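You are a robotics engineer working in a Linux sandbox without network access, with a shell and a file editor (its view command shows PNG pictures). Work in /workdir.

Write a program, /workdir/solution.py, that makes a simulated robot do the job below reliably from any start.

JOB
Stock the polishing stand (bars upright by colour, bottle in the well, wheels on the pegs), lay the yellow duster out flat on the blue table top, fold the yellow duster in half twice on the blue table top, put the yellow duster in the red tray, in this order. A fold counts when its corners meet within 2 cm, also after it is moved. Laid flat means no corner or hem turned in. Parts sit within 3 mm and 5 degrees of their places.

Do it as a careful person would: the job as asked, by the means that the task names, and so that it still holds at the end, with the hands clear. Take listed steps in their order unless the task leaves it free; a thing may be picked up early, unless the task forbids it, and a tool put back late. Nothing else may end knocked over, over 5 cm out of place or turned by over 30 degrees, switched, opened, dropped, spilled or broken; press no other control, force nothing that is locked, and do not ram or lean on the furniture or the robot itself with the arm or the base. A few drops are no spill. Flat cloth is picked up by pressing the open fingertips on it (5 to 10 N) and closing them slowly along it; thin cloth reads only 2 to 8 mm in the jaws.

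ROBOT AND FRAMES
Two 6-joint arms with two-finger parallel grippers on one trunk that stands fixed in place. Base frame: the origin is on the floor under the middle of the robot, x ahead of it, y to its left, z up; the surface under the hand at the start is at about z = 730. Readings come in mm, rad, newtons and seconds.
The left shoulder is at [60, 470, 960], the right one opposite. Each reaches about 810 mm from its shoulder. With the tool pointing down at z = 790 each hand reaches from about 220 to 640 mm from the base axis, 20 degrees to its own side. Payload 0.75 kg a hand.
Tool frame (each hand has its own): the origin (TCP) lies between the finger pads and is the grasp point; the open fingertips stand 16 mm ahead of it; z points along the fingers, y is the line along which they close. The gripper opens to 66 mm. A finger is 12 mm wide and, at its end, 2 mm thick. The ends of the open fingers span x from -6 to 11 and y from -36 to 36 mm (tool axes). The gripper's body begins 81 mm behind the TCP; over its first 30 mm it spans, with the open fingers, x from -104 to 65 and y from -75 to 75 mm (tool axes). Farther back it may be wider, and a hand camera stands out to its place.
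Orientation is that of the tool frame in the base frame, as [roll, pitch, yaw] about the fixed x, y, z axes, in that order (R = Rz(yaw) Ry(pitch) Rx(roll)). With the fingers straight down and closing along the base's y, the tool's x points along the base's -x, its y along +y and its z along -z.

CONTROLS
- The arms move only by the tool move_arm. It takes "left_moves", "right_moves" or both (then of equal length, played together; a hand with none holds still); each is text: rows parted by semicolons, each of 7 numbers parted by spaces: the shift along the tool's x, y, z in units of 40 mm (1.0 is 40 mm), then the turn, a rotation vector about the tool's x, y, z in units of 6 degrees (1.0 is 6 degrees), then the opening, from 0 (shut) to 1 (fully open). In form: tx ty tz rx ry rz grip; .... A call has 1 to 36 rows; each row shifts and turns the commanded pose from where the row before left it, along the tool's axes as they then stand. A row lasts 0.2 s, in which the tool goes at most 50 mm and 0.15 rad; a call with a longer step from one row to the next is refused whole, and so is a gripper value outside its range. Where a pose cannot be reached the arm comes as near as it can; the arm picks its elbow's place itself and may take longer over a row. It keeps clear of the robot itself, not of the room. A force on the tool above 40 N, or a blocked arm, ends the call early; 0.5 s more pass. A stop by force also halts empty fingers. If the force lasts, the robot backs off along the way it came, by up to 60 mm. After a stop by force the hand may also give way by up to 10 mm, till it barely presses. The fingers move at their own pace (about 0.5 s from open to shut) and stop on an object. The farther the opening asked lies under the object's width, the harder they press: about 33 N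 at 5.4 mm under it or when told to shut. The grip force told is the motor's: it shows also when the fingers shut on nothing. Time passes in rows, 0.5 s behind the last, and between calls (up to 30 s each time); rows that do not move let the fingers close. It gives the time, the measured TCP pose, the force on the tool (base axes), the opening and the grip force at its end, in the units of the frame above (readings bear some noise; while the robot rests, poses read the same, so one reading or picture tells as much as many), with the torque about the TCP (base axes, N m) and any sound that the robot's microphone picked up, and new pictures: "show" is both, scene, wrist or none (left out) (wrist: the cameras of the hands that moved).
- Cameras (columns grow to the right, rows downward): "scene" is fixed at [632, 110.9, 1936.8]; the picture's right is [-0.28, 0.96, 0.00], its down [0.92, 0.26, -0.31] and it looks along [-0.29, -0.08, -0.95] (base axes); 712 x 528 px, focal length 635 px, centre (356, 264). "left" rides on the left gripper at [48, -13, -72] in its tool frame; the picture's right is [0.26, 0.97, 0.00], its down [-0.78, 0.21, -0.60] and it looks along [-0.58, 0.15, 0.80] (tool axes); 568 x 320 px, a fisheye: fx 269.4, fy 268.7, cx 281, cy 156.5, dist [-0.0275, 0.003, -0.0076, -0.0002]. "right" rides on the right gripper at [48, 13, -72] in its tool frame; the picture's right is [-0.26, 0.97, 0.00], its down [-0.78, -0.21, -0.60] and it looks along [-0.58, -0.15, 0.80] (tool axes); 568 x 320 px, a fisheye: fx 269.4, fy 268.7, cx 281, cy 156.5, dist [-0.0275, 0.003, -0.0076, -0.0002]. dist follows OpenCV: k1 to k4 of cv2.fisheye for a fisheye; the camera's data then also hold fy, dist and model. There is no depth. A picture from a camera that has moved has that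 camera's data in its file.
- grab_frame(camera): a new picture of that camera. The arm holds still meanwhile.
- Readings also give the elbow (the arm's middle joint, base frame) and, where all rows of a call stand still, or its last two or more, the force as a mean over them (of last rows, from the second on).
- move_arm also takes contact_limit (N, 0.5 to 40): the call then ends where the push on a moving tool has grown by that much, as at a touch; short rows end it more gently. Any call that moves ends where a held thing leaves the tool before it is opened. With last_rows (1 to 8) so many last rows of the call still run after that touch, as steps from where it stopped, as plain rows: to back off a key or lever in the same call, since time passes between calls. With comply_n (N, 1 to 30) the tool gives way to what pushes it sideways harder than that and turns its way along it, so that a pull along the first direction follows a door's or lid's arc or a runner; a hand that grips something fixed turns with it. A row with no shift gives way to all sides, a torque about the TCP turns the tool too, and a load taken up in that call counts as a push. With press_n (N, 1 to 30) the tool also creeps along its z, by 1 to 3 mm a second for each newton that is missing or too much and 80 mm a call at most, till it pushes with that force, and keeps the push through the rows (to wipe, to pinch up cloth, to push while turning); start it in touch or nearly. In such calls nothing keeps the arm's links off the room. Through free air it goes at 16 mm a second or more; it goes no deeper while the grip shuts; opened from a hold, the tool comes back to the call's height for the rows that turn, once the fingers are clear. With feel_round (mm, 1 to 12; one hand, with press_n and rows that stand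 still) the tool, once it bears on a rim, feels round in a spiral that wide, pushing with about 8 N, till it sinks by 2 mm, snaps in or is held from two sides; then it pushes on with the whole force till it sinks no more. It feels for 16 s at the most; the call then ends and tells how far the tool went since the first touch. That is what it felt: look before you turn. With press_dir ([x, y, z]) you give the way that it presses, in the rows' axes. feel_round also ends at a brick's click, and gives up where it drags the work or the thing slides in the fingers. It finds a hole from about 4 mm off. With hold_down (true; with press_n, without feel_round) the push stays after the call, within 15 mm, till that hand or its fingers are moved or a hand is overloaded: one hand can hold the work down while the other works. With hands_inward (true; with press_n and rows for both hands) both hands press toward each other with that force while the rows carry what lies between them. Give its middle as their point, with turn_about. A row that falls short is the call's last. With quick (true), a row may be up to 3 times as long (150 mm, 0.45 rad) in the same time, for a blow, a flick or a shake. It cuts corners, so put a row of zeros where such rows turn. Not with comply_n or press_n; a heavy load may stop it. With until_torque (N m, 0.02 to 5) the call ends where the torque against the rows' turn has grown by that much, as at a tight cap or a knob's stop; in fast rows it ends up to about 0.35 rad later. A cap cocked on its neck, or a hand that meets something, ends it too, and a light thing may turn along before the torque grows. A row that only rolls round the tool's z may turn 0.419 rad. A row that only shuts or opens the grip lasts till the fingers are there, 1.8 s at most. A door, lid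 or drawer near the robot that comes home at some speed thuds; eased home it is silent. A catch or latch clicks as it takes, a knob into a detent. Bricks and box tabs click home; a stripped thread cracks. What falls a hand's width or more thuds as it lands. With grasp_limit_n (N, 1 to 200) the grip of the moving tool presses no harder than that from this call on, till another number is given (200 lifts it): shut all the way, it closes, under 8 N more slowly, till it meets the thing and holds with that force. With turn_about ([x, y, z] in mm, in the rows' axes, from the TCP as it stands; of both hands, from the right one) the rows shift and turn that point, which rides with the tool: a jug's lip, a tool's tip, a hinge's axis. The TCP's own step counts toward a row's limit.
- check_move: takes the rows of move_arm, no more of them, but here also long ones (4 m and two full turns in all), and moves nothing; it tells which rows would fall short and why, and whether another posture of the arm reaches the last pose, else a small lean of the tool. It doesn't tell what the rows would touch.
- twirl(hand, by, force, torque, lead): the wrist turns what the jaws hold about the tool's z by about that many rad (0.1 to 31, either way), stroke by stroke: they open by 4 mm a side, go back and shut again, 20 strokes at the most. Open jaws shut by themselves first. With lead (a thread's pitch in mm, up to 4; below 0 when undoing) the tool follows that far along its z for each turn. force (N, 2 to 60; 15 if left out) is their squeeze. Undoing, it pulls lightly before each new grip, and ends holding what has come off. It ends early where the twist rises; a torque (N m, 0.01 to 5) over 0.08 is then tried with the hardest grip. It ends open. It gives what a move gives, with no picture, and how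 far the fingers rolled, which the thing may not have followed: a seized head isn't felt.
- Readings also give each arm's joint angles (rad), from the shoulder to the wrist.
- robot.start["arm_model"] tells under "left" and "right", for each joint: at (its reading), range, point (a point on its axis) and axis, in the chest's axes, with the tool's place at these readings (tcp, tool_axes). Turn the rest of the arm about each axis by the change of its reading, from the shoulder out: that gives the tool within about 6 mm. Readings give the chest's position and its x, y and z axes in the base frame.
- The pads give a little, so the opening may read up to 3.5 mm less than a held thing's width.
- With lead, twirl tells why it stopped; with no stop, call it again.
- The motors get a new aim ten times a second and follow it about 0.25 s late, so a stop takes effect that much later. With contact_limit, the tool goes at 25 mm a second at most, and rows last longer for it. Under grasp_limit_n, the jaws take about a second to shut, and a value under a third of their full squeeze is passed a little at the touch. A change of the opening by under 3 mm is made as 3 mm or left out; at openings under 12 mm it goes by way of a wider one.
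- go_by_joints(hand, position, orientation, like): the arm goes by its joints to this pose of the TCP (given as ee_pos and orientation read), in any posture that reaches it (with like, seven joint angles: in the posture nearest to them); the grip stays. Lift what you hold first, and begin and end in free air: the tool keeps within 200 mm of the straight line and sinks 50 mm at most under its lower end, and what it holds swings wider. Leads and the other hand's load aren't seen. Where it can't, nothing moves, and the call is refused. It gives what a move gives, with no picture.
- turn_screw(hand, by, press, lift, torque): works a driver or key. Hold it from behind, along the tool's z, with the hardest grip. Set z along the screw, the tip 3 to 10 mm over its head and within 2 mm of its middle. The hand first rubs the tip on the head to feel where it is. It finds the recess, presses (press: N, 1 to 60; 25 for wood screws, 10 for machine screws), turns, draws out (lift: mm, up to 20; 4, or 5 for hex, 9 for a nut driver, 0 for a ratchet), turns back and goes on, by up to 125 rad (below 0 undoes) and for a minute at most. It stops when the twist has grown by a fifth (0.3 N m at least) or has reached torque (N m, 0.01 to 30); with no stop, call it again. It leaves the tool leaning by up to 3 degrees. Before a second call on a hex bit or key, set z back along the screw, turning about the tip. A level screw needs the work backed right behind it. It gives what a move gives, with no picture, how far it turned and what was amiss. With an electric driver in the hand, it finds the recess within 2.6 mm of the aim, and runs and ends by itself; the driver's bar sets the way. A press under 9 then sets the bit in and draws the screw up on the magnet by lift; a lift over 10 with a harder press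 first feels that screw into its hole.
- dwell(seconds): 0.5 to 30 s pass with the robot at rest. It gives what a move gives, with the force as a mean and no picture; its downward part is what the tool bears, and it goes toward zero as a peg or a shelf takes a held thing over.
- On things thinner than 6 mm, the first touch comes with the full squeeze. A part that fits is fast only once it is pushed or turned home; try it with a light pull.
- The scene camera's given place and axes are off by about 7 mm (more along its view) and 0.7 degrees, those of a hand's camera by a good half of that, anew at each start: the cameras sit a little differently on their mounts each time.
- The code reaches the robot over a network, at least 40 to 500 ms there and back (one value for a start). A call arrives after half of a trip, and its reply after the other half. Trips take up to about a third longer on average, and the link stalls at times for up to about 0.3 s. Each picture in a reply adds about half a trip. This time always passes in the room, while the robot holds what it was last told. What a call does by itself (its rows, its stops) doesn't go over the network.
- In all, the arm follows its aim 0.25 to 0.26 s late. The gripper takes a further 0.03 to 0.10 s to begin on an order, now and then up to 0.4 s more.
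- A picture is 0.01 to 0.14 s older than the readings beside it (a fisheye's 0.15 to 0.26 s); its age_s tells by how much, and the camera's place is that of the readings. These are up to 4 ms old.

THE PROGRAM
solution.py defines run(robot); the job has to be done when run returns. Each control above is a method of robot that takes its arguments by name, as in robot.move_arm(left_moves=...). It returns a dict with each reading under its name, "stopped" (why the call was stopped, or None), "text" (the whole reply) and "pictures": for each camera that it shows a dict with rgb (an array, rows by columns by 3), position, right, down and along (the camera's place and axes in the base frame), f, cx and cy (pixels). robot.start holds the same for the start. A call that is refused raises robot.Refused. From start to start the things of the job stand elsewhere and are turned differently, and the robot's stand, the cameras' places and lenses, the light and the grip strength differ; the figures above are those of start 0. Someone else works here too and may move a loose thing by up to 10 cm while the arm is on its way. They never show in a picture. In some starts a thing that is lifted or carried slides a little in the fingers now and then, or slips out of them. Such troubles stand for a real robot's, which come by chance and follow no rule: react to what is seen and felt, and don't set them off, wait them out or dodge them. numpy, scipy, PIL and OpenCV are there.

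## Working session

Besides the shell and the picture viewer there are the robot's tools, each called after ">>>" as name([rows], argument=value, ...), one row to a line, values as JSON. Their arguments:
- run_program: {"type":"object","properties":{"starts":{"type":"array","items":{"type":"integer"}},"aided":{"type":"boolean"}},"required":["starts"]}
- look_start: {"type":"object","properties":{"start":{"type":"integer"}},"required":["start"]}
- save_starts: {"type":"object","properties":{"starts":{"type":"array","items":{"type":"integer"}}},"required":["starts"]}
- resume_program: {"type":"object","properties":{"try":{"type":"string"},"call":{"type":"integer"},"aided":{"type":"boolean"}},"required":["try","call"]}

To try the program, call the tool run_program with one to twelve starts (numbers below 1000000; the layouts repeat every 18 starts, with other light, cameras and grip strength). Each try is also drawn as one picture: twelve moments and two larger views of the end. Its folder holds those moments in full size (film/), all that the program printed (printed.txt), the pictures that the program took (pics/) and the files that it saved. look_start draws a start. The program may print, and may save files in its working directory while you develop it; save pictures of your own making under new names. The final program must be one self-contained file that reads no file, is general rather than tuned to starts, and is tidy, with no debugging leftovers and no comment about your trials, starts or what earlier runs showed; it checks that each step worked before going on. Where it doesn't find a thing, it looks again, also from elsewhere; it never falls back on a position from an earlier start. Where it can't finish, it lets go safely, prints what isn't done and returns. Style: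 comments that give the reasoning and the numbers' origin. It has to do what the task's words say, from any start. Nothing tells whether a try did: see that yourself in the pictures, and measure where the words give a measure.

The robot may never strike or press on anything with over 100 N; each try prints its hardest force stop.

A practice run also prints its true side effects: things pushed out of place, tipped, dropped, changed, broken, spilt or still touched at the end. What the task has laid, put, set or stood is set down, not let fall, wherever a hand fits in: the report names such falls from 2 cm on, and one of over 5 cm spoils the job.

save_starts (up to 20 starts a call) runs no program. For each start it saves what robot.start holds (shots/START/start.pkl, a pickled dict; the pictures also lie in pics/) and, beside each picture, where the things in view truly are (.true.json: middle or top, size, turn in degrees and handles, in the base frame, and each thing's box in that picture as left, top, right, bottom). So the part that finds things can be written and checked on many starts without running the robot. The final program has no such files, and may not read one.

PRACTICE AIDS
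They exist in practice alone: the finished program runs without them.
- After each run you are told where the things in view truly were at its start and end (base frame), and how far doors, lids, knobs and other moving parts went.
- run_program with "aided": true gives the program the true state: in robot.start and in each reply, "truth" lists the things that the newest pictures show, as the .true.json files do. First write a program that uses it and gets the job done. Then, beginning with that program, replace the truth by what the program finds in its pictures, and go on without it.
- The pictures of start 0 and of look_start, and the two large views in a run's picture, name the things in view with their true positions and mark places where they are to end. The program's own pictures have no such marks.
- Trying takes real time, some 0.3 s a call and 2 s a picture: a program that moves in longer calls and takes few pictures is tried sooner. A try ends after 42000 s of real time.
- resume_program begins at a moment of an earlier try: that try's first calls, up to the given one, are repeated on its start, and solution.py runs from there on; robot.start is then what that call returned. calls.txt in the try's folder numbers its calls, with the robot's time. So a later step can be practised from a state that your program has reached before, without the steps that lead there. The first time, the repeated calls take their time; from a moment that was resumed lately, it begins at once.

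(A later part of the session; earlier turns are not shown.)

View /workdir/v/a.png

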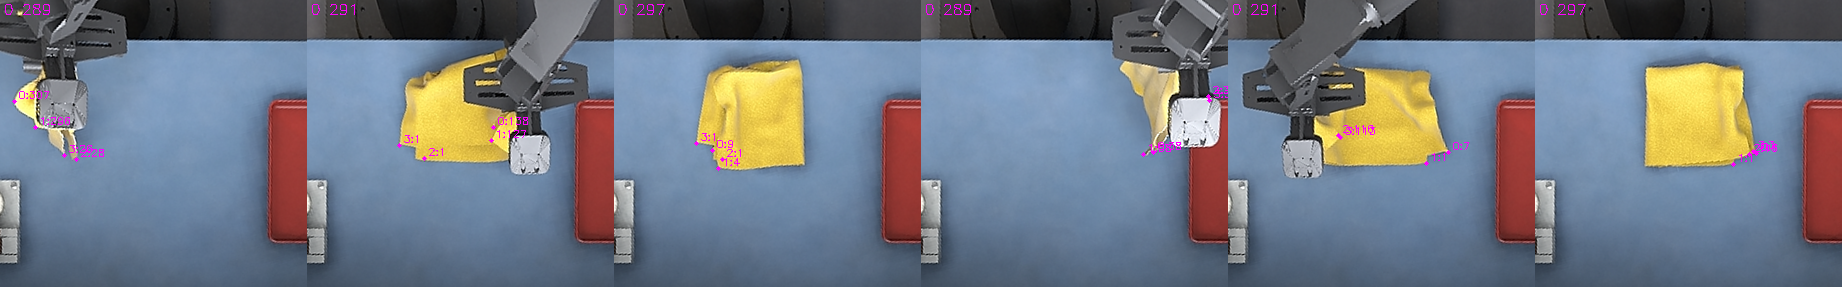

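```bash
cd /workdir; wc -l src/*.py dev/main_*.py
```

```text
   102 src/00_head.py
   218 src/10_arm.py
   220 src/20_vision.py
   301 src/30_world.py
   216 src/40_parts.py
    78 src/45_room.py
   320 src/50_stock.py
   188 src/55_cloth.py
   248 src/60_hands.py
   289 src/70_duster.py
    65 src/80_fold.py
    38 dev/main_c1.py
    18 dev/main_c2.py
    17 dev/main_cal.py
    40 dev/main_d1.py
    14 dev/main_d2.py
    27 dev/main_d3.py
    10 dev/main_d4.py
    21 dev/main_e1.py
    29 dev/main_e2.py
    18 dev/main_e3.py
    18 dev/main_e4.py
    17 dev/main_f1.py
    16 dev/main_fr.py
    43 dev/main_g1.py
    41 dev/main_g2.py
    30 dev/main_g3.py
    44 dev/main_g4.py
    14 dev/main_h.py
    25 dev/main_h1.py
    29 dev/main_h2.py
    12 dev/main_h3.py
    73 dev/main_k1.py
    17 dev/main_p1.py
    16 dev/main_p2.py
    20 dev/main_p3.py
    16 dev/main_s1.py
    33 dev/main_w1.py
  2941 total
```

```bash
cd /workdir; cat src/00_head.py src/10_arm.py
```

```text
"""Stock the polishing stand, spread the duster, fold it twice and put it in the tray.

Lengths are mm, angles rad, poses in the base frame unless a name says otherwise.
"""
import itertools

import cv2
import numpy as np
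from scipy.ndimage import gaussian_filter1d, map_coordinates
from scipy.optimize import least_squares
from scipy.spatial.transform import Rotation

TABLE_Z = 730.0
TABLE_HALF = np.array([240.0, 500.0])
PLATFORM_X, PLATFORM_Z = 182.0, 836.0   # front edge and top of the slab that carries the arms
TIP = 16.0                              # the fingertips stand this far ahead of the TCP
FULL_OPEN = 66.0
UP = np.array([0.0, 0.0, 1.0])
DOWN = np.diag([-1.0, 1.0, -1.0])       # fingers down, closing along y, hand camera on the robot's side
DEG = np.pi / 180


class Failed(Exception):
    """A step could not be done."""


def rot_z(angle):
    c, s = np.cos(angle), np.sin(angle)
    return np.array([[c, -s, 0.0], [s, c, 0.0], [0.0, 0.0, 1.0]])


def rot_y(angle):
    c, s = np.cos(angle), np.sin(angle)
    return np.array([[c, 0.0, s], [0.0, 1.0, 0.0], [-s, 0.0, c]])


def rot(vector):
    return cv2.Rodrigues(np.asarray(vector, float))[0]


def rotvec(matrix):
    return Rotation.from_matrix(matrix).as_rotvec()


def wrap(angle, period=2 * np.pi):
    return (angle + period / 2) % period - period / 2


def unit(vector):
    return vector / (np.linalg.norm(vector, axis=-1, keepdims=True) + 1e-12)


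def norm(vector):
    return np.linalg.norm(vector, axis=-1)


def at(xy, height):
    """The point that lies `height` over the table at xy."""
    return np.array([xy[0], xy[1], TABLE_Z + height])


def hand_turn(yaw, lean=0.0):
    """Tool axes with the jaws level: `lean` swings the fingers from straight down toward heading `yaw`."""
    return rot_z(yaw) @ rot_y(-lean) @ DOWN


class Pose:
    """A rigid placement; `a * b` chains two, `a(points)` carries points into the outer frame."""

    def __init__(self, p=(0.0, 0.0, 0.0), R=np.eye(3)):
        self.p, self.R = np.array(p, float), np.array(R, float)

    def __mul__(self, other):
        return Pose(self(other.p), self.R @ other.R)

    def __call__(self, points):
        return np.asarray(points, float) @ self.R.T + self.p

    def inv(self):
        return Pose(-self.R.T @ self.p, self.R.T)

    def moved(self, shift, turn=(0.0, 0.0, 0.0)):
        """Shifted, and turned about its own origin, along the outer axes."""
        return Pose(self.p + shift, rot(turn) @ self.R)

    def raised(self, height):
        return Pose(self.p + height * UP, self.R)

    def backed(self, distance):
        """Drawn back along its own z."""
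        return Pose(self.p - distance * self.R[:, 2], self.R)

    def toward(self, other, part):
        return self.moved(part * (other.p - self.p), part * rotvec(other.R @ self.R.T))

    @property
    def yaw(self):
        return np.arctan2(self.R[1, 0], self.R[0, 0])


def on_table(x, y, yaw=0.0):
    return Pose((x, y, TABLE_Z), rot_z(yaw))
# ---------------------------------------------------------------- arms

ROW_MM, ROW_RAD = 48.0, 0.145           # just under what a row may do


class Arm:
    """One arm. Its joint angles are taken in the right arm's sense and always with the elbow up."""

    def __init__(self, name, start):
        self.name = name
        model = start["arm_model"][name]
        points, chest = np.array(model["point"]), np.array([0.0, 0.0, start["chest position"][2]])
        upper = points[3] - points[1]
        self.shoulder = points[1] + chest
        self.upper, self.fore = norm(upper), norm(points[5] - points[3])
        self.hand = norm(np.array(model["tcp"]) - points[5])
        self.crook = np.arctan2(norm(upper[:2]), upper[2]) - model["at"][1]
        ranges = np.delete(np.array(model["range"]), 2, axis=0)
        # Stay off the joints' ends, off the stretched elbow and off the straight wrist.
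        self.low = np.maximum(ranges[:, 0] + 0.08, [-9, -9, self.crook + 0.27, -2.0, 0.2, -9])
        self.high = np.minimum(ranges[:, 1] - 0.06, [9, 9, 2.75, 2.0, 9, 9])
        self.offset = np.zeros(6)       # true joint angles less their readings, found by calibration
        self.side = np.zeros(6)         # the way each joint last moved, -1 to 1
        self.slack = np.zeros(3)        # how far the aim lies inside what the hand presses on
        self.aim_R = DOWN.copy()        # rows are given in the commanded axes; they start straight down
        self.opening = FULL_OPEN
        self.read(start)

    def read(self, reply):
        turn = Rotation.from_euler("xyz", reply[self.name + "_orientation"]).as_matrix()
        self.read_pose = Pose(reply[self.name + "_ee_pos"], turn)
        self.read_q = self.solve(self.read_pose)
        self.width = reply[self.name + "_width"]
        self.force = np.array(reply[self.name + "_contact_force"])

    @property
    def q(self):
        return self.read_q + self.offset

    @property
    def pose(self):
        return self.forward(self.q)

    def joints_at(self, q):
        """Elbow and wrist."""
        heading = rot_z(q[0])
        elbow = self.shoulder + heading @ rot_y(q[1] + self.crook)[:, 2] * self.upper
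        return elbow, elbow + heading @ rot_y(q[1] + q[2])[:, 2] * self.fore

    def forward(self, q):
        R = rot_z(q[0]) @ rot_y(q[1] + q[2]) @ rot_z(q[3]) @ rot_y(q[4]) @ rot_z(q[5])
        return Pose(self.joints_at(q)[1] + self.hand * R[:, 2], R)

    def solve(self, pose):
        """Joint angles for a tool pose; beyond its reach the arm comes out stretched."""
        w = pose.p - self.hand * pose.R[:, 2] - self.shoulder
        cos_bend = (w @ w - self.upper ** 2 - self.fore ** 2) / (2 * self.upper * self.fore)
        bend = np.arccos(np.clip(cos_bend, -1, 1))
        slope = np.arctan2(np.hypot(w[0], w[1]), w[2])
        slope -= np.arctan2(self.fore * np.sin(bend), self.upper + self.fore * np.cos(bend))
        heading = np.arctan2(w[1], w[0])
        M = (rot_z(heading) @ rot_y(slope + bend)).T @ pose.R
        return np.array([heading, slope - self.crook, bend + self.crook, np.arctan2(M[1, 2], M[0, 2]),
                         np.arccos(np.clip(M[2, 2], -1, 1)), np.arctan2(M[2, 1], -M[2, 0])])

    def room(self, pose):
        """How far the joint nearest to its limit stays off it; below zero the pose is out of reach."""
        q = self.solve(pose)
        return min((q - self.low).min(), (self.high - q).min())

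    def play(self, q):
        """How far friction leaves each joint behind its aim: half the gap between the step responses
        in the two directions. It grows with the load, so at the shoulder with the wrist's reach."""
        reach = norm((self.joints_at(q)[1] - self.shoulder)[:2])
        return np.array([2.2, 2.5 + 0.028 * reach, 4.0, 2.0, 2.0, 1.0]) * 1e-3

    def aims(self, path):
        """Poses to command so that the true hand runs through `path`, friction allowed for."""
        last, side = self.q, self.side.copy()
        poses, sides = [self.forward(self.read_q + self.play(last) * side).moved(self.slack)], [side]
        for pose in path:
            q = np.clip(self.solve(pose), self.low - 0.05, self.high + 0.05)
            side = np.clip(side + (q - last) / 1e-3, -1, 1)     # a step of 2 mrad counts as a reversal
            poses.append(self.forward(q - self.offset + self.play(q) * side))
            sides.append(side)
            last = q
        return poses, sides

    def swing(self, goal, here=None, speed=34.0):
        """A path through free air: the TCP on a straight line, the wrist unwinding as its joints must."""
        here = here or self.pose
        q0, q1 = self.solve(here), self.solve(goal)

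        def along(part):
            by_joints = self.forward(q0 + part * (q1 - q0))
            return Pose(here.p + part * (goal.p - here.p), by_joints.R)

        steps = [along(part) for part in np.linspace(0, 1, 9)]
        if min(self.room(pose) for pose in steps[1:-1]) < min(0.0, self.room(here)):
            def along(part):
                return self.forward(q0 + part * (q1 - q0))
            steps = [along(part) for part in np.linspace(0, 1, 9)]
        return [along(part) for part in eased(rows_needed(steps, speed))]


def rows_needed(poses, speed):
    pairs = list(zip(poses, poses[1:]))
    return max(sum(norm(b.p - a.p) for a, b in pairs) / speed,
               sum(norm(rotvec(b.R @ a.R.T)) for a, b in pairs) / 0.11)


def eased(rows):
    """Fractions of a way that takes `rows` rows at full speed, with a soft start and stop."""
    count = int(np.ceil(rows + (1.5 if rows > 1 else 0.5)))
    index = np.arange(count) + 0.5
    pace = np.minimum(1.0, np.minimum(index, count - index) / 1.5)
    return np.cumsum(pace) / pace.sum()


def line(start, goal, speed=30.0):
    """A straight path, `speed` mm a row at the most."""
    return [start.toward(goal, part) for part in eased(rows_needed([start, goal], speed))]


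def through(poses, speed=30.0):
    return [pose for a, b in zip(poses, poses[1:]) for pose in line(a, b, speed)]


class Mover:
    """Plays paths of true tool poses on the robot."""

    def __init__(self, robot):
        self.robot = robot
        self.left, self.right = Arm("left", robot.start), Arm("right", robot.start)
        self.arms = (self.left, self.right)

    def other(self, arm):
        return self.left if arm is self.right else self.right

    def play(self, paths, openings=None, pressing=False, **options):
        """Run {arm: poses}. `openings` gives an arm one width, or one for each pose.

        With `pressing` the path ends against something. Returns why the robot stopped, or None.
        """
        count = max(len(path) for path in paths.values())
        tracks = {}
        for arm, path in paths.items():
            widths = list(np.atleast_1d((openings or {}).get(arm, arm.opening)))
            widths += widths[-1:] * (count - len(widths))
            tracks[arm] = (*arm.aims(list(path) + [path[-1]] * (count - len(path))), widths)
        rows = {arm: [] for arm in paths}
        for i in range(count):
            pieces = max(max(norm(aims[i + 1].p - aims[i].p) / ROW_MM,
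                             norm(rotvec(aims[i + 1].R @ aims[i].R.T)) / ROW_RAD)
                         for aims, _, _ in tracks.values())
            pieces = int(pieces / (3 if options.get("quick") else 1)) + 1
            for arm, (aims, sides, widths) in tracks.items():
                step = ((aims[i + 1].p - aims[i].p) / pieces, rotvec(aims[i + 1].R @ aims[i].R.T) / pieces)
                rows[arm] += [(*step, widths[i], sides[i + 1])] * pieces
        stopped = None
        for first in range(0, len(next(iter(rows.values()))), 36):
            stopped = self.send({arm: rows[arm][first:first + 36] for arm in paths}, options)
            if stopped:
                break
        for arm, path in paths.items():
            short = path[-1].p[2] - arm.pose.p[2]
            arm.slack = min(0.0, short) * UP if pressing and not stopped else np.zeros(3)
        return stopped

    def send(self, rows, options):
        texts, turns = {}, {}
        for arm, steps in rows.items():
            R, lines, turns[arm] = arm.aim_R, [], []
            for shift, turn, width, _ in steps:
                numbers = [*(R.T @ shift / 40), *(R.T @ turn / (6 * DEG)), np.clip(width / FULL_OPEN, 0, 1)]
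                lines.append(" ".join("%.5f" % number for number in numbers))
                R = rot(turn) @ R
                turns[arm].append(R)
            texts[arm.name + "_moves"] = ";".join(lines)
        reply = self.robot.move_arm(**texts, **options)
        for arm in self.arms:
            arm.read(reply)
        for arm, steps in rows.items():
            done = -1
            if reply["stopped"]:
                words = reply["stopped"].replace(":", " ").replace(",", " ").split()
                numbers = [int(b) for a, b in zip(words, words[1:]) if a == "row" and b.isdigit()]
                done = min(numbers[0], len(steps)) - 1 if numbers else -1
            arm.aim_R, arm.opening, arm.side = turns[arm][done], steps[done][2], steps[done][3]
            if norm(rotvec(arm.aim_R @ arm.read_pose.R.T)) > 5 * DEG:
                arm.aim_R = arm.read_pose.R     # the robot has taken its aim back to where it stands
        return reply["stopped"]

    def go(self, arm, *goals, speed=30.0, opening=None, **options):
        """Straight lines through the goals."""
        openings = None if opening is None else {arm: opening}
        return self.play({arm: through([arm.pose, *goals], speed)}, openings, **options)

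    def hold_still(self, openings, rows=1, **options):
        """Rows without motion, in which the fingers go to {arm: width, or one width for each row}."""
        steps = {arm: [(np.zeros(3), np.zeros(3), width, arm.side) for width in np.resize(widths, rows)]
                 for arm, widths in openings.items()}
        return self.send(steps, options)

    def press(self, arm, force, way):
        """Creep straight down, by about `way` mm, till the hand pushes with `force`."""
        rows = min(36, int(max(0.0, way) / 3.2) + 4)        # through the air it creeps 16 mm a second
        self.play({arm: [arm.pose.raised(-1.5)] * rows}, pressing=True,
                  press_n=force, press_dir=list(arm.aim_R.T @ -UP))

    def settle(self, goals, within=1.2, tries=3):
        """Correct what friction has left between the hands and their goals."""
        for _ in range(tries):
            off = {arm: [goal] for arm, goal in goals.items()
                   if norm((arm.pose.p - goal.p) * [1, 1, 0.5]) > within}
            if not off:
                return
            self.play(off)
```

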